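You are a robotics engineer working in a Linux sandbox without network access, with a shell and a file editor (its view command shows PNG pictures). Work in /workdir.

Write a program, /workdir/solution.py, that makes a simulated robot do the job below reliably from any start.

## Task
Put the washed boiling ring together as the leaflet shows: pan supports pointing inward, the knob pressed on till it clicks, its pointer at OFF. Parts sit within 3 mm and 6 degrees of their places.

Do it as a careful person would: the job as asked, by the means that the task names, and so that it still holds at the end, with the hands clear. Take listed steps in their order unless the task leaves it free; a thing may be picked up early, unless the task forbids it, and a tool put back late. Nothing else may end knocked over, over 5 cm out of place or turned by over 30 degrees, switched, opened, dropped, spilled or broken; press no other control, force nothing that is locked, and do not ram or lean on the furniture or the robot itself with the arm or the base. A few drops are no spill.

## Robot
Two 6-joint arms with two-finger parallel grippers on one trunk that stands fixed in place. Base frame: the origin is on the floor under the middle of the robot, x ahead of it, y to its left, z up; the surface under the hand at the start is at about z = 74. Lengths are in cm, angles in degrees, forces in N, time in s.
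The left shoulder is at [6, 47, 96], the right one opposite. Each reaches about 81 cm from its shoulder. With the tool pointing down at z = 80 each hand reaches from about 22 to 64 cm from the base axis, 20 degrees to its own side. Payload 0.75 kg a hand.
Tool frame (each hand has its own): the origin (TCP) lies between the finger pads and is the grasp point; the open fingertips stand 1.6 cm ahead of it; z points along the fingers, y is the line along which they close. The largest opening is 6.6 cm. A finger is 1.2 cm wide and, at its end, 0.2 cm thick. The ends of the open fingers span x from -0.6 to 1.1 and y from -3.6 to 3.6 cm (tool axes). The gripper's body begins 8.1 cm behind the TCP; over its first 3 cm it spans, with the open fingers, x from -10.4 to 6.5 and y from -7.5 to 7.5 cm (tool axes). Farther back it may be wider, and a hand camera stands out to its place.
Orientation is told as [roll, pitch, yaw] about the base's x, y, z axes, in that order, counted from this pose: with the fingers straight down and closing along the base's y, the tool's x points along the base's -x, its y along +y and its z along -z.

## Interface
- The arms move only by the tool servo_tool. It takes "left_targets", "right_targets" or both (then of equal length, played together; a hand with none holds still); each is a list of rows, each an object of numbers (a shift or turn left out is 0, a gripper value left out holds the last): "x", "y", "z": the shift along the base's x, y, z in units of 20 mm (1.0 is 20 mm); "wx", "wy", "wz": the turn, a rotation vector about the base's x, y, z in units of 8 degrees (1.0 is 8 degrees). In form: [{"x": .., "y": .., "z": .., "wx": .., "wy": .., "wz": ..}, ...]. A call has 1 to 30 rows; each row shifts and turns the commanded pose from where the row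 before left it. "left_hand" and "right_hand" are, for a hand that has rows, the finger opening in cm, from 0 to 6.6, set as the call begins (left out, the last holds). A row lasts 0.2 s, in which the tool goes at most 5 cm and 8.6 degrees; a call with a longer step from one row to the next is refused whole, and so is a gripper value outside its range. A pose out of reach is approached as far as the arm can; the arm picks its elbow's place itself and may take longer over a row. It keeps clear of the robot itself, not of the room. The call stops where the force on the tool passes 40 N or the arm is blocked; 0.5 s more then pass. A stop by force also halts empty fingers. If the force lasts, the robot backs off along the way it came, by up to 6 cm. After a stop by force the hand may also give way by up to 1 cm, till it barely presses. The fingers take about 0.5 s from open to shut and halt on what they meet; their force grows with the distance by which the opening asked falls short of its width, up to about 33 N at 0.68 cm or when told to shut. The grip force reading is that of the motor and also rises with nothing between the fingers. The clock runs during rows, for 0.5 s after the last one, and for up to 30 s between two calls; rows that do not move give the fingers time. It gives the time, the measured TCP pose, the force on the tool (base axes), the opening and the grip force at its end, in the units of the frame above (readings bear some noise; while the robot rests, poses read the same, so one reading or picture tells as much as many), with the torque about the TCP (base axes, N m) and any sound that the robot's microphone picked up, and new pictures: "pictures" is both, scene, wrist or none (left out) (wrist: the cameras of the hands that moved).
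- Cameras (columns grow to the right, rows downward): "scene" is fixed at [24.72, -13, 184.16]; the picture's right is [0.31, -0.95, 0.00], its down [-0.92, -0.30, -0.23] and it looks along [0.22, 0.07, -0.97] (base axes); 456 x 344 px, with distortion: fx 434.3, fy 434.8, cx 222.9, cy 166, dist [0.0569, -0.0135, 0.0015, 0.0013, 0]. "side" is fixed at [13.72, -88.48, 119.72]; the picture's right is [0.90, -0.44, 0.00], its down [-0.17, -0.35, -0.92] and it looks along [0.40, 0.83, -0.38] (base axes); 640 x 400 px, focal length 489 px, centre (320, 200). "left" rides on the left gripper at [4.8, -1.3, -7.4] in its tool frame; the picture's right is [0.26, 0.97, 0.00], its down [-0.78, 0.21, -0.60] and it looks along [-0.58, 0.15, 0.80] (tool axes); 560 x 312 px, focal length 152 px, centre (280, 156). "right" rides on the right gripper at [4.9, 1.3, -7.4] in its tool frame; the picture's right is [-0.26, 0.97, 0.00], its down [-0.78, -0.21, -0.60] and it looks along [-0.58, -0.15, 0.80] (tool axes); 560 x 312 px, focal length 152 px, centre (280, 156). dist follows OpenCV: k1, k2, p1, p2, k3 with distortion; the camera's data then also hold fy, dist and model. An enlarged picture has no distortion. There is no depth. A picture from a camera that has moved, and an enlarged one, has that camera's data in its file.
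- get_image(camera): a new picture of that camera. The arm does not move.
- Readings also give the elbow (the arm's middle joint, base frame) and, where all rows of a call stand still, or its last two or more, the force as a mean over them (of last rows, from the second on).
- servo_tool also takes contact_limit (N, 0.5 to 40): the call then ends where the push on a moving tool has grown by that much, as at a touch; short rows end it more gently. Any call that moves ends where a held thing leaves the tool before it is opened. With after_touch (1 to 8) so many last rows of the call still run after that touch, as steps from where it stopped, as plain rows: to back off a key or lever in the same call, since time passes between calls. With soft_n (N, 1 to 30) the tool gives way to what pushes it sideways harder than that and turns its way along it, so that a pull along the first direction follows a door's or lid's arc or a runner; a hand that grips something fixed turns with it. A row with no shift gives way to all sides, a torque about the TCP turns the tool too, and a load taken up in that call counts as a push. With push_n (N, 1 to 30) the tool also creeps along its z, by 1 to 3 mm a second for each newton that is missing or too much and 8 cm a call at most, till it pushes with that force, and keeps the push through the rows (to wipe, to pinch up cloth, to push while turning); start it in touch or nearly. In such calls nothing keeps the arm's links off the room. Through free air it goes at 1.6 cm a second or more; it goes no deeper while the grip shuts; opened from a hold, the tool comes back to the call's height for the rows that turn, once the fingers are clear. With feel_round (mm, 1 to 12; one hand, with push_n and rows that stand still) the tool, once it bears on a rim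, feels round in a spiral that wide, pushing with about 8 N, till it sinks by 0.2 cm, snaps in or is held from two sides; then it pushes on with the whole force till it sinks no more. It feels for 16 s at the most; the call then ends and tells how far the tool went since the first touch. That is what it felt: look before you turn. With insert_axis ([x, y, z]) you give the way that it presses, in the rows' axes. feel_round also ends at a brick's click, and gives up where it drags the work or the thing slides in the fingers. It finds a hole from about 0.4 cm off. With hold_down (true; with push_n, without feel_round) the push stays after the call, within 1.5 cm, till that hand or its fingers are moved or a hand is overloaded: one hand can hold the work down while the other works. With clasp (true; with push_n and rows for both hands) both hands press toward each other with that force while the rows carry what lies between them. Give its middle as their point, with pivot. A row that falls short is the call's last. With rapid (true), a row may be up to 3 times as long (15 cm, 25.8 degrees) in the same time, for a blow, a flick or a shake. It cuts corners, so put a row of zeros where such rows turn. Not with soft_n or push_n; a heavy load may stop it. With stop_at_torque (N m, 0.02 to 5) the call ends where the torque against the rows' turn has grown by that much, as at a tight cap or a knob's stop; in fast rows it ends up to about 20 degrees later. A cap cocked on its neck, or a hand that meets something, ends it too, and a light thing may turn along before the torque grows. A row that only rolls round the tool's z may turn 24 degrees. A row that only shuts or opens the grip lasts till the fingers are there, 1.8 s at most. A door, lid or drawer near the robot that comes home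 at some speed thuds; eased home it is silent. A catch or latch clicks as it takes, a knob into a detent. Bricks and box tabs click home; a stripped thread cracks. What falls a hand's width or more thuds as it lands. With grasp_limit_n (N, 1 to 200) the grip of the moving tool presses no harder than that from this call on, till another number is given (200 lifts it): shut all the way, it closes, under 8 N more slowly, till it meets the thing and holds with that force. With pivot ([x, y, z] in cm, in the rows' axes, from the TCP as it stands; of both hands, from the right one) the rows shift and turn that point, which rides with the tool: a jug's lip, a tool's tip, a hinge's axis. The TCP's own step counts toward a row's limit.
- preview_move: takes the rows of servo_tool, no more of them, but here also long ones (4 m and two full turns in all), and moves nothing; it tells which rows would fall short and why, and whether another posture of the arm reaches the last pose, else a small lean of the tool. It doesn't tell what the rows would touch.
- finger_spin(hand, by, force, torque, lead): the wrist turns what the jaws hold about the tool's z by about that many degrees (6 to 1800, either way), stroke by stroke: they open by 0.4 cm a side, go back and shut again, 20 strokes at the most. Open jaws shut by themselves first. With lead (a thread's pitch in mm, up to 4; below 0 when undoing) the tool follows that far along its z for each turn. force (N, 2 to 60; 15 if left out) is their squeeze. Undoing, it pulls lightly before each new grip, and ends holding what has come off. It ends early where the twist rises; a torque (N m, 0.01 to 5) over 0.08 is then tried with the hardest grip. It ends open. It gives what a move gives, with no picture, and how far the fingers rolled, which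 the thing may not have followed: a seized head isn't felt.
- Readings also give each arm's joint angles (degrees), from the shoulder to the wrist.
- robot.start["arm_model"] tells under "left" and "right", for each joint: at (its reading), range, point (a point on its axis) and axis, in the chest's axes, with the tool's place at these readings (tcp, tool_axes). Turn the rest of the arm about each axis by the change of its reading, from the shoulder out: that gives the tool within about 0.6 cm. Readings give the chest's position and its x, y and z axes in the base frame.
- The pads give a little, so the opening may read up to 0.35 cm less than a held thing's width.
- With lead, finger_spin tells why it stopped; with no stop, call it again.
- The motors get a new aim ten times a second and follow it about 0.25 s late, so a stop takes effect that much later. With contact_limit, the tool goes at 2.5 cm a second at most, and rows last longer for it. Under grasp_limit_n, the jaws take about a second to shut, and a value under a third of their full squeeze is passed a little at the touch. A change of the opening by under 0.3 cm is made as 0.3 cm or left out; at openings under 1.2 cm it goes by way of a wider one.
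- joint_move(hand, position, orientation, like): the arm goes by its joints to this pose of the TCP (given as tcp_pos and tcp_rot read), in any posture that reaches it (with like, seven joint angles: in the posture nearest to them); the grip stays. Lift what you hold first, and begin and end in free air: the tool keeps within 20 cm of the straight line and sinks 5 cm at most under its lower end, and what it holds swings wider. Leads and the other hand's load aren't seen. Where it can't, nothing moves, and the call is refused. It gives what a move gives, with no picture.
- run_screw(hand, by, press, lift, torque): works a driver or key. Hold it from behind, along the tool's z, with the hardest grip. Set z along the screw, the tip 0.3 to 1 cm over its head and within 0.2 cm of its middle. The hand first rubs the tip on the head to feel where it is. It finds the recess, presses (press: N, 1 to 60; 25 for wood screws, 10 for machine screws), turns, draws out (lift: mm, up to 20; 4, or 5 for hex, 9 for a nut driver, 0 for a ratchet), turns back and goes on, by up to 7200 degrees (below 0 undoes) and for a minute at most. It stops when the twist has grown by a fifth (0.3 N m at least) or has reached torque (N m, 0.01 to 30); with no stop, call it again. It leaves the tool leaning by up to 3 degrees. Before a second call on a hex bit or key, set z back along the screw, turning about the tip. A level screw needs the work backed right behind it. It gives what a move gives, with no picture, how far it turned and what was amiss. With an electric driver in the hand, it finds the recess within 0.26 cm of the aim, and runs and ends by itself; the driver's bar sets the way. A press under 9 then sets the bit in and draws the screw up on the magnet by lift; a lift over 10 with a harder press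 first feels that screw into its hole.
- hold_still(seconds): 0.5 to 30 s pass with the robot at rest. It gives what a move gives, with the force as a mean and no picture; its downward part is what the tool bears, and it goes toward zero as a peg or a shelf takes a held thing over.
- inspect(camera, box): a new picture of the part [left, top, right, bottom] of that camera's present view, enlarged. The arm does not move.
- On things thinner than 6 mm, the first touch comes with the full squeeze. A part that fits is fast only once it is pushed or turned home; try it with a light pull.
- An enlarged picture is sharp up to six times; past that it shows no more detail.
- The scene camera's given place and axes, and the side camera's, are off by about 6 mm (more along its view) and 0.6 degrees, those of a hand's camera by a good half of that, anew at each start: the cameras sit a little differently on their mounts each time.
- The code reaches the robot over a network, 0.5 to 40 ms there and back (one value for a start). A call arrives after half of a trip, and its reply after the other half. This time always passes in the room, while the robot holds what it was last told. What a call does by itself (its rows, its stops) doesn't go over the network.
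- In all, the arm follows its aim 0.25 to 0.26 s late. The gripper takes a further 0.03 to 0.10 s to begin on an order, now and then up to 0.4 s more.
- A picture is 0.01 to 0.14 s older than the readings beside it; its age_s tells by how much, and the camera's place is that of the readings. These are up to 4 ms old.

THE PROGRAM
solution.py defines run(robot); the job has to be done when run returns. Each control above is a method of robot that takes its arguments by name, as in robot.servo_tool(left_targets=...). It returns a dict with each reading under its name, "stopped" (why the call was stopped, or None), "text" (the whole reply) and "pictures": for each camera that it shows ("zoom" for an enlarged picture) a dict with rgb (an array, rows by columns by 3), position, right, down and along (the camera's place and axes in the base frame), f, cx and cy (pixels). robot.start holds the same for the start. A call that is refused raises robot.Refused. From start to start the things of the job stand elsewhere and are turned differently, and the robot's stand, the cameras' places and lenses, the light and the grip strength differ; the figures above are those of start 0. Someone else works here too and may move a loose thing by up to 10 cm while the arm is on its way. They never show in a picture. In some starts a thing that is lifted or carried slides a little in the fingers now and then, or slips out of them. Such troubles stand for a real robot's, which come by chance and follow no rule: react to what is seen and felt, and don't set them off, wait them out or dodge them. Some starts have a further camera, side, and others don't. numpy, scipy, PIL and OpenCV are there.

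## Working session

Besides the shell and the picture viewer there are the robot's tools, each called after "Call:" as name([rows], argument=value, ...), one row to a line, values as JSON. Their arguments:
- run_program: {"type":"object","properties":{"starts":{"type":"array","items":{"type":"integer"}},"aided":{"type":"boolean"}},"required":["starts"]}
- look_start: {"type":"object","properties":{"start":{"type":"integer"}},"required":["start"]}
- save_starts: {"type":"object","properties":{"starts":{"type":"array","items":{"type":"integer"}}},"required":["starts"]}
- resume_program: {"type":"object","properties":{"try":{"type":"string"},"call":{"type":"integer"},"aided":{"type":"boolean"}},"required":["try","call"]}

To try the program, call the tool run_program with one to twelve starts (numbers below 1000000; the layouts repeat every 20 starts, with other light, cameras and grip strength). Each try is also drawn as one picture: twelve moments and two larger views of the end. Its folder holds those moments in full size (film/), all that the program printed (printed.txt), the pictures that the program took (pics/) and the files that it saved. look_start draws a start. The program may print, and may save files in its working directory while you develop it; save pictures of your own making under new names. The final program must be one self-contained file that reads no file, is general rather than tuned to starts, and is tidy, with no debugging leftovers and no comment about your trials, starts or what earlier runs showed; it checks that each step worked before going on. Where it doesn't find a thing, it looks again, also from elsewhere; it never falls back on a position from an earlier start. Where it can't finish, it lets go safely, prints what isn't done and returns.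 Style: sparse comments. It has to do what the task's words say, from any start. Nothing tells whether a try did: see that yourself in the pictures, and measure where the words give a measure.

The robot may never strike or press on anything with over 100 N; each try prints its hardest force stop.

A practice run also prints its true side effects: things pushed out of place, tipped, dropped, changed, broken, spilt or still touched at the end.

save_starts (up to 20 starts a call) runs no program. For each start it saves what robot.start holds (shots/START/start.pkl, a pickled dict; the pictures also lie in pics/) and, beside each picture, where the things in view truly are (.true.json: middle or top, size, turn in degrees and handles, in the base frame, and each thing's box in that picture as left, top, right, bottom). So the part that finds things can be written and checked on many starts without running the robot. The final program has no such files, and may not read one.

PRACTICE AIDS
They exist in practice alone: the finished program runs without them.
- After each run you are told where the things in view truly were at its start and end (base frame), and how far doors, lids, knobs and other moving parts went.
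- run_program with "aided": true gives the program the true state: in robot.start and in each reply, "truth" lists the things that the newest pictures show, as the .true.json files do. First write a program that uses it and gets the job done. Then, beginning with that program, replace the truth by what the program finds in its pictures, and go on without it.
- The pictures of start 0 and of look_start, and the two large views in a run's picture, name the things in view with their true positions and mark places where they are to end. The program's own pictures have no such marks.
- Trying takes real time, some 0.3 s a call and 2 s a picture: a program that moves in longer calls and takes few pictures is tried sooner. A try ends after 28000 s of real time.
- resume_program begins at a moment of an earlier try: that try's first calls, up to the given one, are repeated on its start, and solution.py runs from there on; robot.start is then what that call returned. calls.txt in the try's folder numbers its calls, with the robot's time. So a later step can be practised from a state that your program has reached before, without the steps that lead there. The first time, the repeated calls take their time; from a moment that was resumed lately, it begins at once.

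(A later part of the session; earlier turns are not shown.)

```bash
cd /workdir; cat src/d_fit.py src/e_kin.py src/f_arm.py
```

```text
# ---------------------------------------------------------------- fitting

class Picture:
    """A picture without distortion, with what the fitting needs of it."""

    def __init__(self, data):
        self.rgb, self.f = np.ascontiguousarray(data['rgb']), data['f']
        self.centre = np.array([data['cx'], data['cy']]) - .5
        self.size = np.array(self.rgb.shape[1::-1])
        axes = np.column_stack([data['right'], data['down'], data['along']])
        self.camera = pose(data['position'], Rotation.from_matrix(axes).as_matrix())
        self.smooth = cv2.GaussianBlur(np.sqrt(self.rgb.astype(np.float32) + 12) * 20, (0, 0), .8)
        self.noise = max(.9, float(np.median(norm(np.diff(self.smooth[::3], axis=1)))))
        self._near, self.usable = None, np.ones(self.rgb.shape[:2], np.float32)

    def pixel(self, points):
        return self.f * points[..., :2] / np.maximum(points[..., 2:], 1e-3) + self.centre

    def inside(self, uv, margin=3):
        return ((uv > margin) & (uv < self.size - 1 - margin)).all(-1)

    def strength(self, gradient):
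        excess = np.maximum(gradient - 1.3 * self.noise, 0)
        return excess / (excess + 2.5 * self.noise)

    def near(self):
        """For eight directions and three widths: how near to each pixel an edge of that direction runs."""
        if self._near is None:
            image = cv2.GaussianBlur(self.smooth, (0, 0), .7)
            gx, gy = (cv2.Sobel(image, -1, a, 1 - a, scale=1 / 8) for a in (1, 0))
            xx, xy, yy = (gx * gx).sum(2), (gx * gy).sum(2), (gy * gy).sum(2)
            angle, size = np.arctan2(2 * xy, xx - yy), np.sqrt(xx + yy)
            power = self.strength(1.5 * size) * (size >= cv2.blur(size, (5, 5))) * self.usable
            maps = np.zeros((3, 8) + size.shape, np.float32)
            for k in range(8):
                part = power * np.maximum(np.cos(angle - k * np.pi / 4), 0) ** 2
                for level, w in enumerate((3, 7, 13)):
                    wide = cv2.dilate(part, np.ones((w, w), np.uint8))
                    maps[level, k] = cv2.blur(wide, (w, w)) - .7 * cv2.blur(wide, (3 * w + 8,) * 2)
            self._near = maps
        return self._near

    def read(self, maps, points, *index):
        """The maps' values where these points show, zero outside the picture."""
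        uv = self.pixel(points)
        u, v = np.moveaxis((uv + .5).clip(0, self.size - 1).astype(int), -1, 0)
        return maps[(*index, v, u)] * self.inside(uv, 0)

    def nearness(self, points, normals, level):
        way = np.round(np.arctan2(normals[:, 1], normals[:, 0]) * 8 / np.pi).astype(int) % 8
        return self.read(self.near(), points, level, way)

    def without(self, things, screens):
        """A copy in which the edges of these things, posed in the camera's frame, don't count."""
        rest = copy.copy(self)
        rest._near, rest.usable = None, self.usable.copy()
        for _, points, _ in samples([self], things, np.eye(4), screens, 2):
            for u, v in self.pixel(points).round().astype(int).tolist():
                cv2.circle(rest.usable, (u, v), 2, 0, -1)
        return rest

    def crossings(self, uv, normal, reach):
        """Places and strengths of the edges that cross each normal, and which points are of use."""
        s = np.arange(-reach - 2, reach + 3)
        total = 0
        for side in (-1.5, 0, 1.5):
            m = (uv + side * normal[:, ::-1] * [-1, 1])[:, None] + s[:, None] * normal[:, None]
            total = total + cv2.remap(self.smooth, m.astype(np.float32), None, cv2.INTER_LINEAR,
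                                      borderMode=cv2.BORDER_REPLICATE)
        g = norm(total[:, 2:] - total[:, :-2]) / 6
        a, b, c = g[:, :-2], g[:, 1:-1], g[:, 2:]
        peak = (b > a) & (b >= c)
        usable = cv2.remap(self.usable, (uv[:, None] + s[2:-2, None] * normal[:, None]).astype(np.float32), None,
                           cv2.INTER_NEAREST)
        return (s[2:-2] + peak * (c - a) / (2 * (2 * b - a - c) + 1e-6), peak * self.strength(b) * usable,
                usable[:, reach] > 0)


def samples(pictures, things, T, screens, spacing):
    """For each picture, sharpest first: the visible edge points that no sharper one shows, and their normals."""
    eye, f = inv(T)[:3, 3], pictures[0].f
    points, tangents = edge_points(things, eye, lambda q: spacing * norm(q - eye) / f)
    seen = apply(T, points)
    shown = [p.inside(p.pixel(seen)) & (seen[:, 2] > 2) for p in pictures]
    free = np.any(shown, 0)
    free[free] = ~hidden(things, points[free], eye)
    free[free] = ~hidden(screens, seen[free], np.zeros(3))
    for picture, inside in zip(pictures, shown):
        uv = picture.pixel(seen)
        t = (picture.pixel(seen + .01 * tangents @ T[:3, :3].T) - uv) * norm(seen)[:, None] * 100 / picture.f
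        take = free & inside & (norm(t) > .25) & (np.random.RandomState(0).rand(len(uv)) < norm(t) * picture.f / f)
        free &= ~inside
        if take.any():
            yield picture, points[take], t[take, ::-1] * [-1, 1] / norm(t[take])[:, None]


class Fit:
    """Fits the pose, in the camera's frame, of a rigid group of things; screens only hide parts of it."""

    def __init__(self, pictures, things, guess, cov, screens=(), tries=3):
        self.pictures = sorted(pictures, key=lambda p: -p.f)
        self.things, self.screens, self.guess, self.prior = things, list(screens), guess, np.linalg.inv(cov)
        starts = [guess] + (self.search(cov, tries) if tries else [])
        results = [self.refine(T, (3, 1.6), 7) for T in starts]
        best = max(results, key=lambda r: r[0])[1]
        _, self.pose, self.cov, hits = self.refine(best, (1.6, 1.1, .9), 4)
        self.count = len(hits)
        self.match, self.quality = (hits > .2).sum() / (len(hits) + 1), hits.sum() / (len(hits) + 1)

    def search(self, cov, keep):
        """Draws poses around the guess and narrows down on the best."""
        rng = np.random.RandomState(1)
        sets = list(samples(self.pictures, self.things, self.guess, self.screens, 8))
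        total = sum(len(p) for _, p, _ in sets)
        if total < 10:
            return []
        sets = [(pic, p[::1 + total // 250], n[::1 + total // 250]) for pic, p, n in sets]
        root = np.linalg.cholesky(cov)
        draws = rng.randn(3000, 6) * 1.2
        for level, count, width in ((2, 60, .3), (2, 40, .16), (1, 30, .08), (1, 20, .04), (0, 0, 0)):
            steps = draws @ root.T
            R, t = self.guess[:3, :3] @ turn(steps[:, 3:]), apply(self.guess, steps[:, :3])
            score = 0
            for picture, points, normal in sets:
                score = score + picture.nearness(points @ R.transpose(0, 2, 1) + t[:, None], normal, level).sum(1)
            score = score / sum(len(p) for _, p, _ in sets) - .001 * (draws ** 2).sum(1)
            draws = draws[np.argsort(-score)]
            if count:
                jitter = rng.randn(900, 6) * width * rng.choice([.5, 1, 2], (900, 1))
                draws = np.vstack([draws[:count], draws[np.arange(900) % count] + jitter])
        chosen = []
        for d in draws[:150]:
            if len(chosen) < keep and all(norm(d - c) > .5 for c in chosen):
                chosen.append(d)
        return [self.guess @ nudge(root @ d) for d in chosen]

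    def refine(self, T, widths, spacing):
        for width in widths:
            found = []
            for picture, points, normal in samples(self.pictures, self.things, T, self.screens, spacing):
                seen = apply(T, points)
                slope = np.c_[normal, -(normal * seen[:, :2]).sum(1) / seen[:, 2]] * picture.f / seen[:, 2:]
                slope = slope @ T[:3, :3]
                found.append((np.c_[slope, np.cross(points, slope)],
                              *picture.crossings(picture.pixel(seen), normal, int(3 * width + 1))))
            if not found:
                return -np.inf, T, np.linalg.inv(self.prior), np.zeros(0)
            J, places, power, usable = (np.concatenate(a) for a in zip(*found))
            off, step = change(self.guess, T), np.zeros(6)
            share = spacing / 12 / (1 + len(J) * spacing / 2500)
            for _ in range(8):
                kernel = power * np.exp(-.5 * ((places - (J @ step)[:, None]) / width) ** 2)
                mass = kernel.sum(1)
                weight = share * mass ** 2 / (mass ** 2 + .1) / (.6 * width) ** 2
                information = J.T @ (weight[:, None] * J) + self.prior
                target = (kernel * places).sum(1) / (mass + 1e-9)
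                step = np.linalg.solve(information, J.T @ (weight * target) - self.prior @ off)
            T = T @ nudge(step)
        best = kernel.max(1)[usable]
        value = share * 2 * (best - .15).sum() - .5 * (off + step) @ self.prior @ (off + step)
        return value, T, np.linalg.inv(information), best



def best_fit(pictures, things, guess, covs, screens, tries=3):
    """The fit under the first, narrow covariance, unless one under a wider one is clearly better."""
    fit, *wider = (Fit(pictures, things, guess, cov, screens, 3 if i else tries) for i, cov in enumerate(covs))
    return next((other for other in wider if other.quality > fit.quality + .05), fit)


def cross_check(kind, guess, views):
    """Fits a roughly guessed pose to several views in turn: the edges that bear it out, its worst match, the pose."""
    def doubt(cov):
        return carried(kind.doubt(guess, cov), pose(-kind.middle))

    cov, fits = doubt(spread([.6, .6, 1.3], 8)), []
    for pictures, camera, screens in views + views[:1]:
        fits.append(Fit(pictures, [(kind.shapes, ALONE)], inv(camera) @ guess, cov, screens, 2))
        guess = camera @ fits[-1].pose
        cov = 4 * fits[-1].cov + doubt(spread(.25, 2))
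    return sum(f.count * (f.quality - .25) for f in fits[1:]), min(f.match for f in fits[1:]), guess

# ---------------------------------------------------------------- kinematics

UPPER_ARM, FOREARM, HAND = np.array([5.96, 30.]), 30., 19.98
SIDE = {'left': 1, 'right': -1}
LIMITS = np.array([[-175, -104, 2, -175, -105, -175], [175, 70, 178, 175, 126, 175]]) * DEG
AXES = np.array([UP, [0, 1, 0], [0, 1, 0], UP, [0, 1, 0], UP])


def shoulder(hand):
    return np.array([6., 47. * SIDE[hand], 96.])


def forward(hand, q):
    """The tool's pose and its Jacobian (base axes); every joint counts right-handed."""
    links = [0 * UP, 0 * UP, [UPPER_ARM[0], 0, UPPER_ARM[1]], FOREARM * UP, 0 * UP, 0 * UP]
    T, points, axes = pose(shoulder(hand)), [], []
    for link, axis, angle in zip(links, AXES, q):
        T = T @ pose(link, turn(axis * angle))
        points.append(T[:3, 3])
        axes.append(T[:3, :3] @ axis)
    T = T @ pose(HAND * UP)
    return T, np.c_[np.cross(axes, T[:3, 3] - points), axes].T


def joints(hand, T):
    """Joint angles for tool poses (..., 4, 4), and how many cm the wrist could go farther."""
    wrist = T[..., :3, 3] - HAND * T[..., :3, 2] - shoulder(hand)
    upper, lean = norm(UPPER_ARM), np.arctan2(*UPPER_ARM)
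    r, z, d = norm(wrist[..., :2]), wrist[..., 2], norm(wrist)
    bend = np.arccos(np.clip((d * d - upper ** 2 - FOREARM ** 2) / (2 * upper * FOREARM), -1, 1))
    q0 = np.arctan2(wrist[..., 1], wrist[..., 0])
    q1 = np.arctan2(r, z) - np.arctan2(FOREARM * np.sin(bend), upper + FOREARM * np.cos(bend)) - lean
    q2 = bend + lean
    arm = turn(q0[..., None] * UP) @ turn((q1 + q2)[..., None] * AXES[1])
    M = np.swapaxes(arm, -1, -2) @ T[..., :3, :3]
    q = np.stack([q0, q1, q2, np.arctan2(M[..., 1, 2], M[..., 0, 2]), np.arccos(M[..., 2, 2].clip(-1, 1)),
                  np.arctan2(M[..., 2, 1], -M[..., 2, 0])], -1)
    lowest = LIMITS[1, 1] + lean
    low = FOREARM - np.hypot(r - upper * np.sin(lowest), z - upper * np.cos(lowest))
    return q, np.where(np.arctan2(r, z) > lowest, low, upper + FOREARM - d)



# ---------------------------------------------------------------- the arms

PLAY = np.array([.15, .8, .35, .08, .08, .1]) * DEG
SAG = np.array([0, -.9, -.6, 0, 0, 0]) * DEG


class Trouble(Exception):
    """A step didn't work out."""


class Arm:
    """Moves the fingertips by joint angles, making up for the joints' offsets and for their friction."""

    def __init__(self, robot, hand):
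        self.robot, self.hand, self.reply = robot, hand, robot.start
        self.offsets, self.bias = np.zeros(6), SAG.copy()
        self.aim = self.read() + self.bias
        self.mount = inv(self.tips()) @ self.picture().camera
        self.wide, self.heard, self.strength = OPEN, '', STRENGTH
        self.load = self.held = self.source = None

    def read(self):
        rot = Rotation.from_euler('xyz', self.reply[self.hand + '_tcp_rot'], degrees=True).as_matrix()
        return joints(self.hand, pose(self.reply[self.hand + '_tcp_pos'], rot @ TOOL_DOWN))[0]

    def angles(self):
        return self.read() + self.offsets

    def tips(self):
        return forward(self.hand, self.angles())[0] @ TIPS

    def gap(self):
        return self.reply[self.hand + '_finger_gap']

    def empty(self):
        return self.gap() < .04

    def weight(self):
        return self.load.kind.weight if self.load else 0

    def burden(self):
        return burden(self.hand, self.tips(), self.weight())

    def hold(self):
        return self.hand, Grip(inv(self.held), self.gap(), self.wide)

    def slid(self, grip, leeway=1):
        """Whether the load is no longer held by this grip."""
        slide = change(grip.tips, inv(self.held)) / leeway
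        return norm(slide[:3]) > .8 or norm(slide[3:]) > 5 * DEG

    def camera(self):
        return self.tips() @ self.mount

    def picture(self):
        return Picture(self.robot.get_image(camera=self.hand)['pictures'][self.hand])

    def look(self, *groups):
        """The hand's view, with an enlargement of each group of points."""
        self.reply = self.robot.hold_still(seconds=.5)
        whole = self.picture()
        pictures = [whole]
        for points in groups:
            uv = whole.pixel(apply(inv(self.camera()), points)).clip(0, whole.size)
            span = whole.size * np.clip(((np.ptp(uv, axis=0) + 24) / whole.size).max(), .25, .62)
            corner = ((uv.min(0) + uv.max(0) - span) / 2).clip(0, whole.size - span)
            frame = [int(a) for a in np.r_[corner, corner + span]]
            pictures.append(Picture(self.robot.inspect(camera=self.hand, box=frame)['pictures']['zoom']))
        return pictures

    def fingers(self):
        return finger_shapes(self.gap()), inv(self.mount)

    def solve(self, tips):
        return joints(self.hand, tips @ inv(TIPS))[0]

    def send(self, aims, speed=3., gap=None, **options):
        rows = []
        for aim in aims:
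            A, B = forward(self.hand, self.aim)[0], forward(self.hand, aim)[0]
            swing = Rotation.from_matrix(B[:3, :3] @ A[:3, :3].T).as_rotvec() / DEG
            step = np.r_[(B - A)[:3, 3] / 2, swing / 8]
            count = int(max(norm(step[:3]) * 2 / speed, norm(step[3:]))) + 1
            rows += [dict(zip(('x', 'y', 'z', 'wx', 'wy', 'wz'), map(float, step / count)))] * count
            self.aim = aim
        if gap is not None:
            options[self.hand + '_hand'] = float(gap)
        for i in range(0, len(rows), 30):
            self.reply = self.robot.servo_tool(**{self.hand + '_targets': rows[i:i + 30]}, **options)
            self.heard += str(self.reply.get('heard', ''))
            if self.reply['stopped']:
                if 'force' in self.reply['stopped'] and self.burden() > self.strength - .8:
                    self.strength -= .3
                self.aim = self.read() + self.bias
                raise Trouble(f"the {self.hand} arm stopped: {self.reply['stopped']}")

    def follow(self, path, speed=3., gap=None, touching=False):
        """Goes through these joint angles; a joint that turns back first has its play taken up."""
        start = last = self.read()
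        aims, slack, way = [], self.aim - start - self.bias, np.zeros(6)
        for goal in np.array(path) - self.offsets:
            if goal[4] < min(5 * DEG, start[4] - DEG) or abs(goal - last)[[3, 5]].max() > 75 * DEG:
                raise Trouble(f'the {self.hand} wrist would flip over')
            moving = abs(goal - last) > np.where(slack * (goal - last) < 0, .03 * DEG + .15 * PLAY, .02 * DEG)
            way = np.where(moving, np.sign(goal - last), way)
            slack = np.where(moving, way * PLAY, slack)
            if not aims:
                aims.append(last + self.bias + slack)
            last = np.where(moving, goal, last)
            aims.append(last + self.bias + slack)
        self.send(aims + aims[-1:], speed, gap)
        if not touching:
            now = self.read()
            lag = self.aim - now
            self.bias = np.where(abs(now - start) > .2 * DEG, lag - way * PLAY,
                                 np.clip(self.bias, lag - PLAY, lag + PLAY))

    def line(self, goal, speed=2., touching=False):
        """Goes straight to the goal, as far as the reach allows."""
        start = self.tips()
        step = change(start, goal)
        count = int(max(norm(step[:3]) / 1.5, norm(step[3:]) / (5 * DEG))) + 1
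        self.follow([self.solve(in_reach(self.hand, start @ nudge(step * (i + 1) / count))) for i in range(count)],
                    speed, touching=touching)

    def grip(self, gap):
        self.send([self.aim] * 4, gap=gap)

    def release(self):
        """Opens by stages, so that the load settles without being dragged, and draws back."""
        self.send([self.read() + self.bias])
        for gap in (self.gap() + .35, self.gap() + .9, self.wide):
            self.grip(min(gap, self.wide))
        self.load = None
        self.line(pose(.5 * UP) @ self.tips() @ BACK, .8)

    def shifted(self, aim, shift):
        return joints(self.hand, pose(shift) @ forward(self.hand, aim)[0])[0]

    def feel(self):
        """Feels round for the way in; where the call doesn't end by itself, its push is taken off again."""
        with suppress(Trouble):
            self.send([self.aim] * 5, push_n=8, feel_round=3, insert_axis=[0, 0, -1])
            at_ease = self.read() + self.bias
            self.aim = self.shifted(at_ease, -1.2 * UP)
            self.send([at_ease])

    def clicked(self):
        return 'snap' in self.heard or 'click' in self.heard

    def push_home(self):
        """Pushes down by small steps, giving way sideways, until it clicks; then takes the push off."""
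        start = self.aim
        for _ in range(24):
            force = np.array(self.reply[self.hand + '_force'])
            if self.clicked() or norm(force) > 37:
                break
            self.send([self.shifted(self.aim, [*.01 * force[:2], -.25 if force[2] < 26 else -.12])] * 3)
        self.send([start], .4)

    def trim(self, goal, point):
        """Joint angles that bring this point of the hand to its goal, sparing the joints with much play."""
        q, now = self.angles(), self.tips()
        tool, J = forward(self.hand, q)
        J[:3] += np.cross(J[3:].T, apply(now, point) - tool[:3, 3]).T
        miss = np.r_[apply(goal, point) - apply(now, point), now[:3, :3] @ change(now, goal)[3:]]
        weight = 1 / np.array([.015, .015, .06, .7 * DEG, .7 * DEG, .7 * DEG])
        A = np.vstack([J * weight[:, None], np.diag(1 / (np.array([1, .15, .3, .4, .6, .6]) * DEG))])
        return q + np.linalg.lstsq(A, np.r_[miss * weight, np.zeros(6)], rcond=None)[0]

    def swing(self, point):
        """How this point of the hand moves for each radian of the shoulder's lifting joint."""
        return np.cross(forward(self.hand, self.angles())[1][3:, 1], apply(self.tips(), point) - shoulder(self.hand))

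    def settle(self, goal, point=(0, 0, 0), above=0., within=(.07, .15), tries=10):
        """Brings this point of the hand onto the arc on which the shoulder alone lowers it to its goal."""
        for attempt in range(tries + 1):
            way = self.swing(point)
            height = (apply(self.tips(), point) - apply(goal, point))[2] - above
            aim = pose(way / way[2] * (above + (height if abs(height) < within[1] else 0))) @ goal
            miss = apply(aim, point) - apply(self.tips(), point)
            far = norm(miss) > .5 or norm(change(aim, self.tips())[3:]) > 1.5 * DEG
            if not far and norm(miss) < within[0] * (1 + attempt / 5):
                return True
            if attempt < tries:
                self.follow([self.solve(aim) if far else self.trim(aim, point)], speed=1.)
        return False

    def dip(self, point, level, beyond=.8):
        """Lowers this point of the hand to a level by the shoulder alone, which keeps it on its course."""
        start, rate = self.angles(), np.eye(6)[1] / self.swing(point)[2]
        step = (level - apply(self.tips(), point)[2]) * rate
        self.follow([start + step * t for t in (.33, .67, 1)], touching=True)
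        for _ in range(3):
            short = min(apply(self.tips(), point)[2] - level, beyond, .45)
            if short > .12:
                self.send([self.aim - short * rate] * 2)
                beyond -= short
```

```bash
cd /workdir; cat src/g_plan.py src/h_scene.py
```

```text
# ---------------------------------------------------------------- planning

BACK = pose([0, 0, -3.5])
DETOUR = 1.5
STRENGTH = 15.1
TURNS = np.array([pose(yaw=a) for a in range(0, 360, 10)])
Move = namedtuple('Move', 'cost planner hand grip turn end final')

# A support that is out of reach square on is pinched askew; the closing fingers turn it straight.
SKEWS = np.array(box((-20, -10, 0, 10, 20), (0,), range(-45, 46, 15)))
SLANTS = np.array([pose(rot=turn(skew * DEG)) for skew in SKEWS])
SLANT_COST = 2.5 + norm(SKEWS / [10, 1, 15]) ** 2 / 3


class Part:
    """seat: its pose on the body once it is put on; failed: hands and grips with which moving it went wrong;
    sure: whether it is known to be there; level: whether it rests on table or deck in a known way."""

    def __init__(self, kind, place, sure=True, level=True):
        self.kind, self.pose, self.sure, self.level, self.seat, self.failed = kind, place, sure, level, None, []


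STAND = Part(Kind('stand', [], [lump(70, 82.3, half=(17.5, 70))], is_round=False), np.eye(4))


def corners(part, place=None):
    return apply(part.pose if place is None else place, part.kind.points)


def alike(a, b, shift=2., angle=30):
    """Whether two parts are of one kind and lie in about the same way."""
    axes = slice(2 * a.kind.is_round, 3)
    return (a.kind is b.kind and norm(apply(a.pose, a.kind.middle) - apply(b.pose, a.kind.middle)) < shift
            and norm((a.pose - b.pose)[:3, axes].T).max() < angle * DEG)


def placed(parts, shift):
    return [Part(p.kind, shift @ p.pose) for p in parts]


def moved(balls, T):
    centres = balls[:, :3] @ np.swapaxes(T[..., :3, :3], -1, -2) + T[..., None, :3, 3]
    return np.concatenate([centres, balls[:, 3:] + 0 * centres[..., :1]], -1)


def arm_balls(hand, tips, gap):
    """Balls that cover hand and forearm; the first eight lie on the fingers' ends."""
    q = joints(hand, tips @ inv(TIPS))[0]
    elbow = shoulder(hand) + turn(q[..., :1] * UP) @ turn(q[..., 1:2] * AXES[1]) @ [UPPER_ARM[0], 0, UPPER_ARM[1]]
    balls = moved(hand_balls(gap), tips)
    elbow = np.concatenate([elbow, 4 + 0 * elbow[..., :1]], -1)[..., None, :]
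    return np.concatenate([balls, balls[..., -1:, :] + np.c_[[.2, .4, .6]] * (elbow - balls[..., -1:, :])], -2)


def clearance(balls, parts):
    """How near any of the balls (..., n, 4) comes to the parts, 6 cm at most."""
    least = np.full(balls.shape[:-1], 6.)
    for part in parts:
        near = norm(balls[..., :3] - apply(part.pose, part.kind.middle)) - balls[..., 3] < part.kind.radius + 6
        for T, half, radius in part.kind.lumps if near.any() else ():
            p = abs(apply(inv(part.pose @ T), balls[near][:, :3])) - half
            plan = norm(p[:, :2].clip(0)) + p[:, :2].max(1).clip(None, 0) - radius
            p = np.c_[plan, p[:, 2]]
            least[near] = np.minimum(least[near], norm(p.clip(0)) + p.max(1).clip(None, 0) - balls[near][:, 3])
    return least.min(-1)


def gap_between(a, b):
    return min(clearance(moved(a.kind.balls, a.pose), [b]), clearance(moved(b.kind.balls, b.pose), [a]))


def burden(hand, tips, weight):
    """The moment on the shoulder in N m; beyond its STRENGTH it can hold the arm, but hardly lift it."""
    q = joints(hand, tips @ inv(TIPS))[0]
    pitches = np.cumsum(q[..., [1, 2, 4]], -1) + [np.arctan2(*UPPER_ARM), 0, 0]
    return np.sin(pitches) @ [8, 5.1, 1.6] + weight * norm(tips[..., :2, 3] - shoulder(hand)[:2]) / 100


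def strain(hand, tips, weight):
    """What a pose costs the arm: grows toward the end of its reach, its strength and its wrist's range."""
    q, margin = joints(hand, tips @ inv(TIPS))
    q = q / DEG
    slack = np.stack([(margin - .5) / 1.2, (q[..., 4] - 14) / 6, (118 - q[..., 4]) / 6,
                      (105 - abs(q[..., 3])) / 15, (168 - abs(q[..., 5])) / 5], -1)
    return (np.where(slack.min(-1) > 0, np.exp(-slack.clip(0)) @ [2, 1, 1, 1, 1], np.inf) + (q[..., 5] / 300) ** 2
            + .5 * np.exp((burden(hand, tips, weight) - STRENGTH) / .3))


def in_reach(hand, tips, weight=0., limit=np.inf):
    """The pose, drawn toward the shoulder as far as the reach and a limit on the burden need it."""
    tips = tips.copy()
    inward = (shoulder(hand) - tips[:3, 3] + 21 * tips[:3, 2]) * [1, 1, 0]
    for _ in range(150):
        if joints(hand, tips @ inv(TIPS))[1] > .3 and burden(hand, tips, weight) < limit:
            break
        tips[:3, 3] += .2 * inward / norm(inward)
    return tips


def viewpoints(point):
    """A hand, and two poses some way apart from which its camera looks at the point."""
    found = []
    for hand in SIDE:
        toward = point - shoulder(hand)
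        for lean, sway, roll in box((0, 15, 30, 45), (-15, 0, 15), (-50, 0, 50)):
            tips = (pose(point, yaw=np.arctan2(toward[1], toward[0]) / DEG)
                    @ pose(rot=turn([sway * DEG, -lean * DEG, 0]) @ turn(roll * DEG * UP) @ TOOL_DOWN)
                    @ pose([0, 0, -10]))
            near = in_reach(hand, tips)
            cost = min(strain(hand, near, 0), 9) + norm((near - tips)[:3, 3]) + np.hypot(lean, sway) / 30
            found.append((cost, hand, near, apply(near, (4.4, 0, -8.9))))
    _, hand, first, eye = min(found, key=lambda f: f[0])
    return hand, (first, min((f for f in found if f[1] == hand), key=lambda f: f[0] - min(norm(f[3] - eye), 9) / 4)[2])


def inboard(points, area):
    """How far inside the area the points lie."""
    return -(points[..., :2] @ area[:, :2].T + area[:, 2]).max(-1)


def over_deck(points, body):
    return (abs(apply(inv(body), points[..., :3])[..., :2] + [3, 0]) < [15, 12]).all((-2, -1))


def cells(points):
    return (2 * (points[..., :2] + 100)).clip(0, 399).astype(np.int32)


def disc(radius):
    return cv2.getStructuringElement(cv2.MORPH_ELLIPSE, (2 * radius + 1,) * 2)


def relief(parts, table):
    """A height map of the table and the parts, indexed by cells."""
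    ground = np.full((400, 400), table, np.float32)
    for points in [apply(part.pose, cloud) for part in parts for cloud in part.kind.clouds]:
        top = cv2.fillConvexPoly(0 * ground, cv2.convexHull(cells(points)), float(points[:, 2].max()))
        ground = np.maximum(ground, top)
    return ground.transpose()


def curves(start, end, draws):
    """For each draw, poses from start to end; it tells how the way bends, and when and which way round it turns."""
    swing = Rotation.from_matrix(end[:3, :3] @ start[:3, :3].T)
    twist = wrap(2 * np.arctan2(*swing.as_quat()[2:]) / DEG) * DEG
    tip = (Rotation.from_rotvec(-twist * UP) * swing).as_rotvec()
    s, way, d = np.linspace(0, 1, 36)[:, None], (end - start)[:3, 3], draws[:, None]
    t, twist = s ** np.exp(d[..., 4:5].clip(-2, 2) / 2), twist - 2 * np.pi * np.sign(twist) * (abs(d[..., 5:]) > .8)
    poses = np.tile(start, (len(draws), len(s), 1, 1))
    poses[..., :3, :3] = turn(t * twist * UP) @ turn(t * tip) @ start[:3, :3]
    poses[..., :3, 3] += s * way
    poses[..., :2, 3] += s * (1 - s) * ((1 - s) * d[..., :2] + s * d[..., 2:4]) * (15 + norm(way))
    return poses


def low_route(arm, goal, others, body, area):
    """Joint angles that take the load above the goal, as low and as far inboard as may be, in case it slips."""
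    kind, start, table = arm.load.kind, arm.tips(), body[2, 3] + TABLE
    ground = relief(others + [STAND], table)
    grounds = np.array([cv2.dilate(ground, disc(2 * radius + 4)) for radius in range(6)])
    filling = np.vstack([kind.balls * [k, k, 1, 1] for k in ((1, .6, .2) if kind.is_round else (1,))])
    rng, best, path = np.random.RandomState(0), np.zeros(6), None
    for count, width in ((400, 1.5), (150, .6), (150, .3)):
        draws = best + rng.randn(count, 6) * np.linspace(0, width, count)[:, None] ** .5
        tips = curves(start @ arm.held, goal @ arm.held, draws) @ inv(arm.held)
        balls = np.concatenate([moved(filling, tips @ arm.held), arm_balls(arm.hand, tips, arm.gap())], -2)
        z, radius = balls[..., 2], balls[..., 3]
        under = grounds[(radius.round().astype(int), *np.moveaxis(cells(balls), -1, 0))]
        height = tips[..., 2, 3] + (under + np.where(radius > 0, radius + 1.5, 2.2) - z).max(-1)
        height[:, 0], height[:, -1] = height[:, 0].clip(start[2, 3]), height[:, -1].clip(goal[2, 3])
        tips[..., 2, 3] = height = grey_closing(grey_dilation(height, (1, 3)), (1, 7))

        load, (q, margin) = moved(kind.balls, tips @ arm.held), joints(arm.hand, tips @ inv(TIPS))
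        fall = load[..., 2].min(-1) - table + TABLE * over_deck(load, body)
        risk = fall ** 1.5 * (1 + 2.5 * np.exp(-inboard(load, area).min(-1) / 4))
        risk += 4 * strain(arm.hand, tips, kind.weight).clip(0, 20)
        turning = abs(np.diff(q, axis=1)).max(-1)
        length = np.maximum(norm(np.diff(tips[..., :3, 3], axis=1)), 10 * turning)
        rise = np.diff(height, prepend=start[2, 3])
        excess = (burden(arm.hand, tips, kind.weight) - arm.strength + .2).clip(0)
        length[:, -1] += height[:, -1] - goal[2, 3]
        cost = (risk * np.c_[rise[:, 0], length] + 600 * excess * rise.clip(0)).sum(1)
        within = (margin > .1) & (q[..., 4] > 8 * DEG) & ((q > LIMITS[0] + 2 * DEG) & (q < LIMITS[1] - 2 * DEG)).all(-1)
        cost[~within.all(1) | (turning.max(1) > 25 * DEG)] = np.inf
        if np.isfinite(cost.min()):
            best, path = draws[cost.argmin()], q[cost.argmin()]
    return path


def tipped(kind, places):
    """The tilt of these places, unless the part stays so when it is let go."""
    return np.arccos(places[..., 2, 2].clip(-1, 1)) / DEG * (kind is not SUPPORT)


def free_spots(part, others, body, area):
    """Places on the deck, or on the table within the area, where the part may be let go for a while."""
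    kind, rng = part.kind, np.random.RandomState(0)
    rests = kind.rests[:1] if tilt_of(part.pose) < 45 else kind.rests
    count = min(400 * len(rests), 5000) if kind.is_round else 5000
    spots = np.array([pose([x, y, body[2, 3]], yaw=a) @ rests[i % len(rests)]
                      for i, (x, y, a) in enumerate(rng.uniform([28, -33, 0], [60, 33, 360], (count, 3)))])
    on_deck, falls = over_deck(moved(kind.balls, spots), body), tipped(kind, spots) > 1
    spots[:, 2, 3] += TABLE * ~on_deck + .5 * falls
    balls = moved(kind.balls, spots)
    inside = inboard(balls, area).min(1) > 1 + 2 * falls
    room = np.minimum(clearance(balls + [0, 0, 1.6, 0], others),
                      clearance(balls, [p for p in others if p.kind is not BODY]))
    return spots[np.where(on_deck, ~falls, inside) & (room > 1.4 + falls)][:25 * len(rests) if kind.is_round else 1500]


class Planner:
    """Works out by which hands, grips and stops on the way a part gets to one of the seats."""

    def __init__(self, part, seats, parts, body, area):
        self.part, self.kind, self.seats, self.body, self.area = part, part.kind, np.array(seats), body, area
        self.others = [p for p in parts if p is not part]
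        self.holds = [(hand, grip) for hand in SIDE
                      for grip in part.kind.grips + part.kind.steep * int(tilt_of(part.pose) > 55)]
        self.turns = TURNS if part.kind.is_round else TURNS[:1]
        self.extra = np.array([grip.cost + sum(h == hand and norm(change(g.tips, grip.tips)[3:]) < 20 * DEG
                                               for h, g in part.failed) for hand, grip in self.holds])

    def handling(self, hand, grip, places, bottom, seating):
        """What it costs to take or leave the part at each of these places with this hand and grip."""
        tips, table = pose(.35 * (seating and self.kind.ledge) * UP) @ places @ grip.tips, self.body[2, 3] + TABLE
        rise = self.kind.entry - self.kind.seat + 1.5 if seating else 3
        balls = hand_balls(grip.gap)
        low = tips[:, 2, 3:] + tips[:, 2, :3] @ balls[:, :3].T - balls[:, 3]
        good = np.flatnonzero((low[:, :8].min(1) > bottom) & (low[:, 8:].min(1) > table - .2) & (tips[:, 2, 2] < 0))
        cost = np.full(len(places), np.inf)
        if len(good):
            stages = np.stack([tips[good], tips[good] @ BACK, pose(rise * UP) @ tips[good]])
            cost[good] = (strain(hand, stages.reshape(-1, 4, 4), self.kind.weight).reshape(3, -1).max(0)
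                          + (np.arccos(-tips[good, 2, 2].clip(-1)) / (50 * DEG)) ** 3)
            stages, good = stages[:, np.isfinite(cost[good])], good[np.isfinite(cost[good])]
        if len(good):
            balls = arm_balls(hand, stages.reshape(-1, 4, 4), grip.gap)
            ends, rest = balls[:, :8], balls[:, 8:]
            room = np.min([clearance(rest, self.others + [STAND]), (rest @ [0, 0, 1, -1]).min(1) - table + .5,
                           clearance(ends, [p for p in self.others if p.seat is None]) + .2], 0).reshape(3, -1).min(0)
            cost[good] += np.where(room > .3, 2.5 * np.exp(-(room.clip(0) - .3) / .6), np.inf)
            if not seating:
                cost[good] += 4 * (clearance(ends, self.others).reshape(3, -1).min(0) < .1)
        return cost

    def costs(self, holds, places, seating=False):
        """By hold, place and turn of the part about its own axis."""
        turned = (places[:, None] @ self.turns).reshape(-1, 4, 4)
        bottom = moved(self.kind.balls, turned)[..., 2].min(1)
        cost = [self.handling(*hold, turned, bottom, seating) for hold in holds]
        return np.reshape(cost, (len(holds), len(places), len(self.turns)))

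    @cached_property
    def relays(self):
        """Spots for a stop on the way, what each hold costs there, and what it costs to go on from each."""
        spots = free_spots(self.part, self.others, self.body, self.area)
        stays = self.costs(self.holds, spots)
        stays += 1.5 * np.exp(-inboard(spots[:, :3, 3], self.area) / 6)[:, None]
        stay, tilt = stays.min(2), tipped(self.kind, spots)
        onward = direct = self.costs(self.holds, self.seats, True).min((1, 2))
        for _ in range(2):
            worth = np.where(tilt > 1, 5 + (tilt / 25) ** 2, (stay + (self.extra + onward)[:, None]).min(0) + DETOUR)
            onward = np.minimum(direct, (stay + worth).min(1, initial=np.inf))
        return spots, stays, worth

    @cached_property
    def takes(self):
        """For each hold: what it costs to take the part, and the turn of the part that the hand aims at."""
        found, bottom = [], corners(self.part)[:, 2].min()
        for (hand, grip), extra in zip(self.holds, self.extra):
            cost, turns = self.handling(hand, grip, self.part.pose @ self.turns, bottom, False), self.turns
            if np.isinf(cost.min()) and self.kind is SUPPORT and grip.width < 1 and tilt_of(self.part.pose) < 10:
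                turns = pose(grip.tips[:3, 3]) @ SLANTS @ pose(-grip.tips[:3, 3])
                wide = Grip(grip.tips, grip.width, OPEN)
                cost = self.handling(hand, wide, self.part.pose @ turns, bottom, False) + SLANT_COST
            found.append((cost.min() + extra, turns[cost.argmin()]))
        return found

    def refuge(self, hold, home):
        """Where the part is best laid down from this hold: at home, else on a free spot not far off."""
        places = np.vstack([[home], free_spots(self.part, self.others, self.body, self.area)[:300]])
        far = norm((places - home)[:, :3, 3])
        cost = self.costs([hold], places)[0] + (DETOUR * (far > 0) + far / 20 + tipped(self.kind, places) / 10)[:, None]
        j, k = np.unravel_index(cost.argmin(), cost.shape)
        return places[j] @ self.turns[k]

    def move(self, relay, hold=None):
        """The best next move: with any hand and grip, or on with the hold that the part is in."""
        holds, takes = ([hold], [(0, ALONE)]) if hold else (self.holds, self.takes)
        places, puts = self.seats, self.costs(holds, self.seats, True)
        if relay:
            spots, stays, worth = self.relays
            stays = self.costs(holds, spots) if hold else stays
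            places, puts = np.vstack([places, spots]), np.hstack([puts, stays + worth[:, None]])
        total = np.array([cost for cost, _ in takes])[:, None, None] + puts
        i, j, k = np.unravel_index(total.argmin(), total.shape)
        return Move(total.min(), self, *holds[i], takes[i][1], places[j] @ self.turns[k], j < len(self.seats))


def best_move(planners, hold=None):
    """The cheapest move of any of these parts; stops on the way are weighed only where the direct way is dear."""
    for relay in (False, True):
        move = min((planner.move(relay, hold) for planner in planners), key=lambda m: m.cost)
        if move.cost < (np.inf if relay else DETOUR + .5):
            return move
    raise Trouble(f'no grip brings the {planners[0].kind.name} to its seat')


# ---------------------------------------------------------------- the view from above

AREA = np.array([[20., -62.], [86., 66.]])
SCALE = 8.


def overhead(robot, name, table, camera=None):
    """What a camera would show if it looked straight down, pieced together from enlargements."""
    whole = Picture(robot.get_image(camera=name)['pictures'][name])
    camera = whole.camera if camera is None else camera
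    eye = camera[:3, 3]
    size = ((AREA[1] - AREA[0])[::-1] * SCALE).astype(int)
    centre = (AREA[1] - eye[:2])[::-1] * SCALE
    u, v = np.meshgrid(np.arange(size[0]) + .5, np.arange(size[1]) + .5)
    ground = np.dstack([AREA[1, 0] - v / SCALE, AREA[1, 1] - u / SCALE, table + 0 * u])

    def warped(picture):
        uv = picture.pixel(apply(inv(camera), ground)).astype(np.float32)
        rgb = cv2.remap(picture.rgb, uv, None, cv2.INTER_CUBIC, borderMode=cv2.BORDER_REPLICATE)
        return rgb.astype(np.float32), np.minimum(uv, picture.size - 1 - uv).min(2).clip(0, 25), uv

    coarse, shown, uv = warped(whole)
    low, high = uv[shown > 0].min(0), uv[shown > 0].max(0)
    span = whole.size * min(whole.f / (eye[2] - table) / SCALE, .6)
    corners = [np.linspace(a, max(a, b - s), int((b - a - s) / (.88 * s)) + 2) for a, b, s in zip(low, high, span)]
    total, weights = coarse * 1e-3, np.full(shown.shape, 1e-3)
    for corner in np.stack(np.meshgrid(*corners), -1).reshape(-1, 2):
        if ((uv > corner + .06 * span) & (uv < corner + .94 * span)).all(2).sum() > 500:
            frame = [int(a) for a in np.r_[corner, np.minimum(corner + span, whole.size)].round()]
            tile, weight, _ = warped(Picture(robot.inspect(camera=name, box=frame)['pictures']['zoom']))
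            fair = (weight > 0) & (shown > 0) & (tile.max(2) < 245) & (coarse.max(2) < 245)
            total += tile * coarse[fair].mean(0) / tile[fair].mean(0) * weight[..., None]
            weights += weight
    return Picture(dict(rgb=(total / weights[..., None]).clip(0, 255).astype(np.uint8), position=eye,
                        right=[0, -1, 0], down=[-1, 0, 0], along=-UP, f=SCALE * (eye[2] - table),
                        cx=centre[0], cy=centre[1]))


class Survey:
    """Finds things in the view from above."""

    def __init__(self, view):
        self.view, self.eye = view, inv(view.camera)
        rgb = cv2.GaussianBlur(view.rgb.astype(np.float32), (0, 0), 1) + 4
        r, g, b = (rgb / np.median(rgb[np.ptp(rgb, axis=2) < .25 * rgb.max(2)], 0)).transpose(2, 0, 1)
        warm, red = (((r - b) / r - .25) / .15).clip(0, 1), ((.62 - g / r) / .1).clip(0, 1)
        self.floor = cv2.morphologyEx((cv2.blur(warm, (15, 15)) > .5).astype(np.uint8), cv2.MORPH_OPEN,
                                      np.ones((45, 45), np.uint8))
        top = np.where((self.floor == 0) & (g > .55), g, 1)
        local = cv2.medianBlur((top[::8, ::8] * 100).clip(1, 255).astype(np.uint8), 31)
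        dark = ((.85 - g * 100 / cv2.resize(local, g.shape[::-1])) / .2).clip(0, 1)
        self.colours = {'dark': dark * (1 - warm), 'grey': (1 - dark) * (1 - warm),
                        'brass': warm * (1 - red), 'red': warm * red}

    def correct(self, fix):
        self.view.camera = fix @ self.view.camera
        self.eye = inv(self.view.camera)

    def tint(self, kind, points):
        return self.view.read(self.colours[kind.colour], points).mean(-1) if kind.colour else 0

    def outline(self, points):
        mask = np.zeros(self.floor.shape, np.uint8)
        cv2.fillConvexPoly(mask, cv2.convexHull(self.view.pixel(apply(self.eye, points)).astype(np.int32)), 1)
        return mask

    def candidates(self, kind, rests, level, free, count, block=16, coarse=1):
        """The best places on a grid for a thing that rests in one of these ways on the free part of a level."""
        steps = np.arange(-block / 2, block / 2, .1 + .4 * coarse)
        grid = np.stack(np.meshgrid(steps, steps, 0), -1).reshape(-1, 3)
        found = []
        for middle in box(*(np.arange(a, b - 4, block) + block / 2 for a, b in AREA.T), (level,)):
            shifts = grid[self.view.read(free, apply(self.eye, grid + middle)) > 0]
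            for rest in rests if len(shifts) else ():
                T, offset = self.eye @ pose(middle) @ rest, (shifts @ self.eye[:3, :3].T)[:, None]
                for _, points, normals in samples([self.view], [(kind.shapes, ALONE)], T, [], kind.radius + 2):
                    score = self.view.nearness(apply(T, points) + offset, normals, coarse).mean(1)
                    score += .25 * self.tint(kind, apply(T, kind.core) + offset)
                    found += [(score[i], pose(shifts[i] + middle) @ rest) for i in np.argsort(-score)[:12]]
        chosen = []
        for _, T in sorted(found, key=lambda f: -f[0])[:1500]:
            if len(chosen) < count and all(norm(change(C, T) * [1, 1, 1, 3, 3, 3]) > 2 for C in chosen):
                chosen.append(T)
        return chosen

    def fit(self, kind, guess, cov, beside):
        """A score and the refined place."""
        screens = [(p.kind.shapes, self.eye @ p.pose) for p in beside]
        fit = Fit([self.view], [(kind.shapes, ALONE)], self.eye @ guess, kind.doubt(guess, cov), screens, tries=0)
        place = self.view.camera @ fit.pose
        score = fit.match * min(1, fit.count / 40) + .5 * self.tint(kind, apply(fit.pose, kind.core))
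        if kind.colour not in (None, 'grey'):
            shape = self.outline(apply(place, kind.points))
            halo = cv2.dilate(shape, np.ones((25, 25), np.uint8)) > cv2.dilate(shape, np.ones((11, 11), np.uint8))
            score -= .6 * self.colours[kind.colour][halo].sum() / (halo.sum() + 1)
        return score, place

    def body(self, table, fitted):
        """The body's place; fitted are the parts that sit on it."""
        rests = [pose(yaw=a) for a in range(-60, 61, 4)]
        score, place = max((self.fit(BODY, T, spread([.7, .7, 1], .6, 3), placed(fitted, T))
                            for T in self.candidates(BODY, rests, table - TABLE, 1 - self.floor, 4, 64, 2)),
                           key=lambda f: f[0])
        return place if score > .5 else None

    def standing(self, kind, body, level, known, count):
        """Scores and places for a part that stands upright at the level of the table or of the deck."""
        deck = self.outline(apply(body, box((-18.9, 13), (-13, 13), (0,))))
        free = self.floor < 1 - deck if level == TABLE else deck
        rests = [pose(yaw=a) @ pose(-kind.middle * [1, 1, 0]) for a in range(0, 360, 360 if kind.is_round else 15)]
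        return [self.fit(kind, T, spread([.4, .4, .15], .5, 6), known)
                for T in self.candidates(kind, rests, body[2, 3] + level, free, count)]

    def parts(self, wanted, body):
        """Gives the best fitting places on the table to the wanted kinds, none of them overlapping another."""
        found = [(score, Part(kind, place)) for kind in dict.fromkeys(wanted)
                 for score, place in self.standing(kind, body.pose, TABLE, [body], 3 + 4 * wanted.count(kind))]
        parts = []
        for score, part in sorted(found, key=lambda f: -f[0]):
            if (score > part.kind.least_score and sum(p.kind is part.kind for p in parts) < wanted.count(part.kind)
                    and all(gap_between(part, other) > -.4 for other in parts + [body])):
                parts.append(part)
        return parts

    def confirms(self, part, known):
        score, place = self.fit(part.kind, part.pose, spread([.3, .3, .15], .5, 3), [p for p in known if p is not part])
        return score > part.kind.least_score - .15 and alike(part, Part(part.kind, place), .7, 6)

    def anyhow(self, kind, known, limit):
        """Scores and poses, the best first, for a part that may lie in any way on the table or on known things."""
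        rest, body = copy.copy(self), known[0].pose
        rest.view = self.view.without([(p.kind.shapes, self.eye @ p.pose) for p in known], [])
        table = body[2, 3] + TABLE
        free = self.outline(box((AREA[0, 0], limit), AREA[:, 1], (table,))) > self.floor
        if not kind.is_round:
            free &= cv2.dilate(self.colours[kind.colour], disc(3)) > .5
        found = [guess for level in (TABLE, 0) for guess in rest.standing(kind, body, level, known, 6)]
        ground = cv2.erode(relief(known, table), disc(1))
        for T in rest.candidates(kind, kind.tumbles(), table + 6, free, 60, 32):
            ray = self.view.camera[:3, 3] - apply(T, kind.middle)
            shifts = np.arange(-6, 14, .25)[:, None] * ray / ray[2]
            points = apply(T, edge_points([(kind.shapes, ALONE)], 99 * UP, lambda _: .7)[0]) + shifts[:, None]
            clear = (points[..., 2] > ground[tuple(np.moveaxis(cells(points), -1, 0))]).all(1)
            found.append(rest.fit(kind, pose(shifts[clear.argmax()]) @ T, spread([.4, .4, .5], 6), known))
        return [(score, T) for score, T in sorted(found, key=lambda f: -f[0]) if apply(T, kind.middle)[0] < limit]
```

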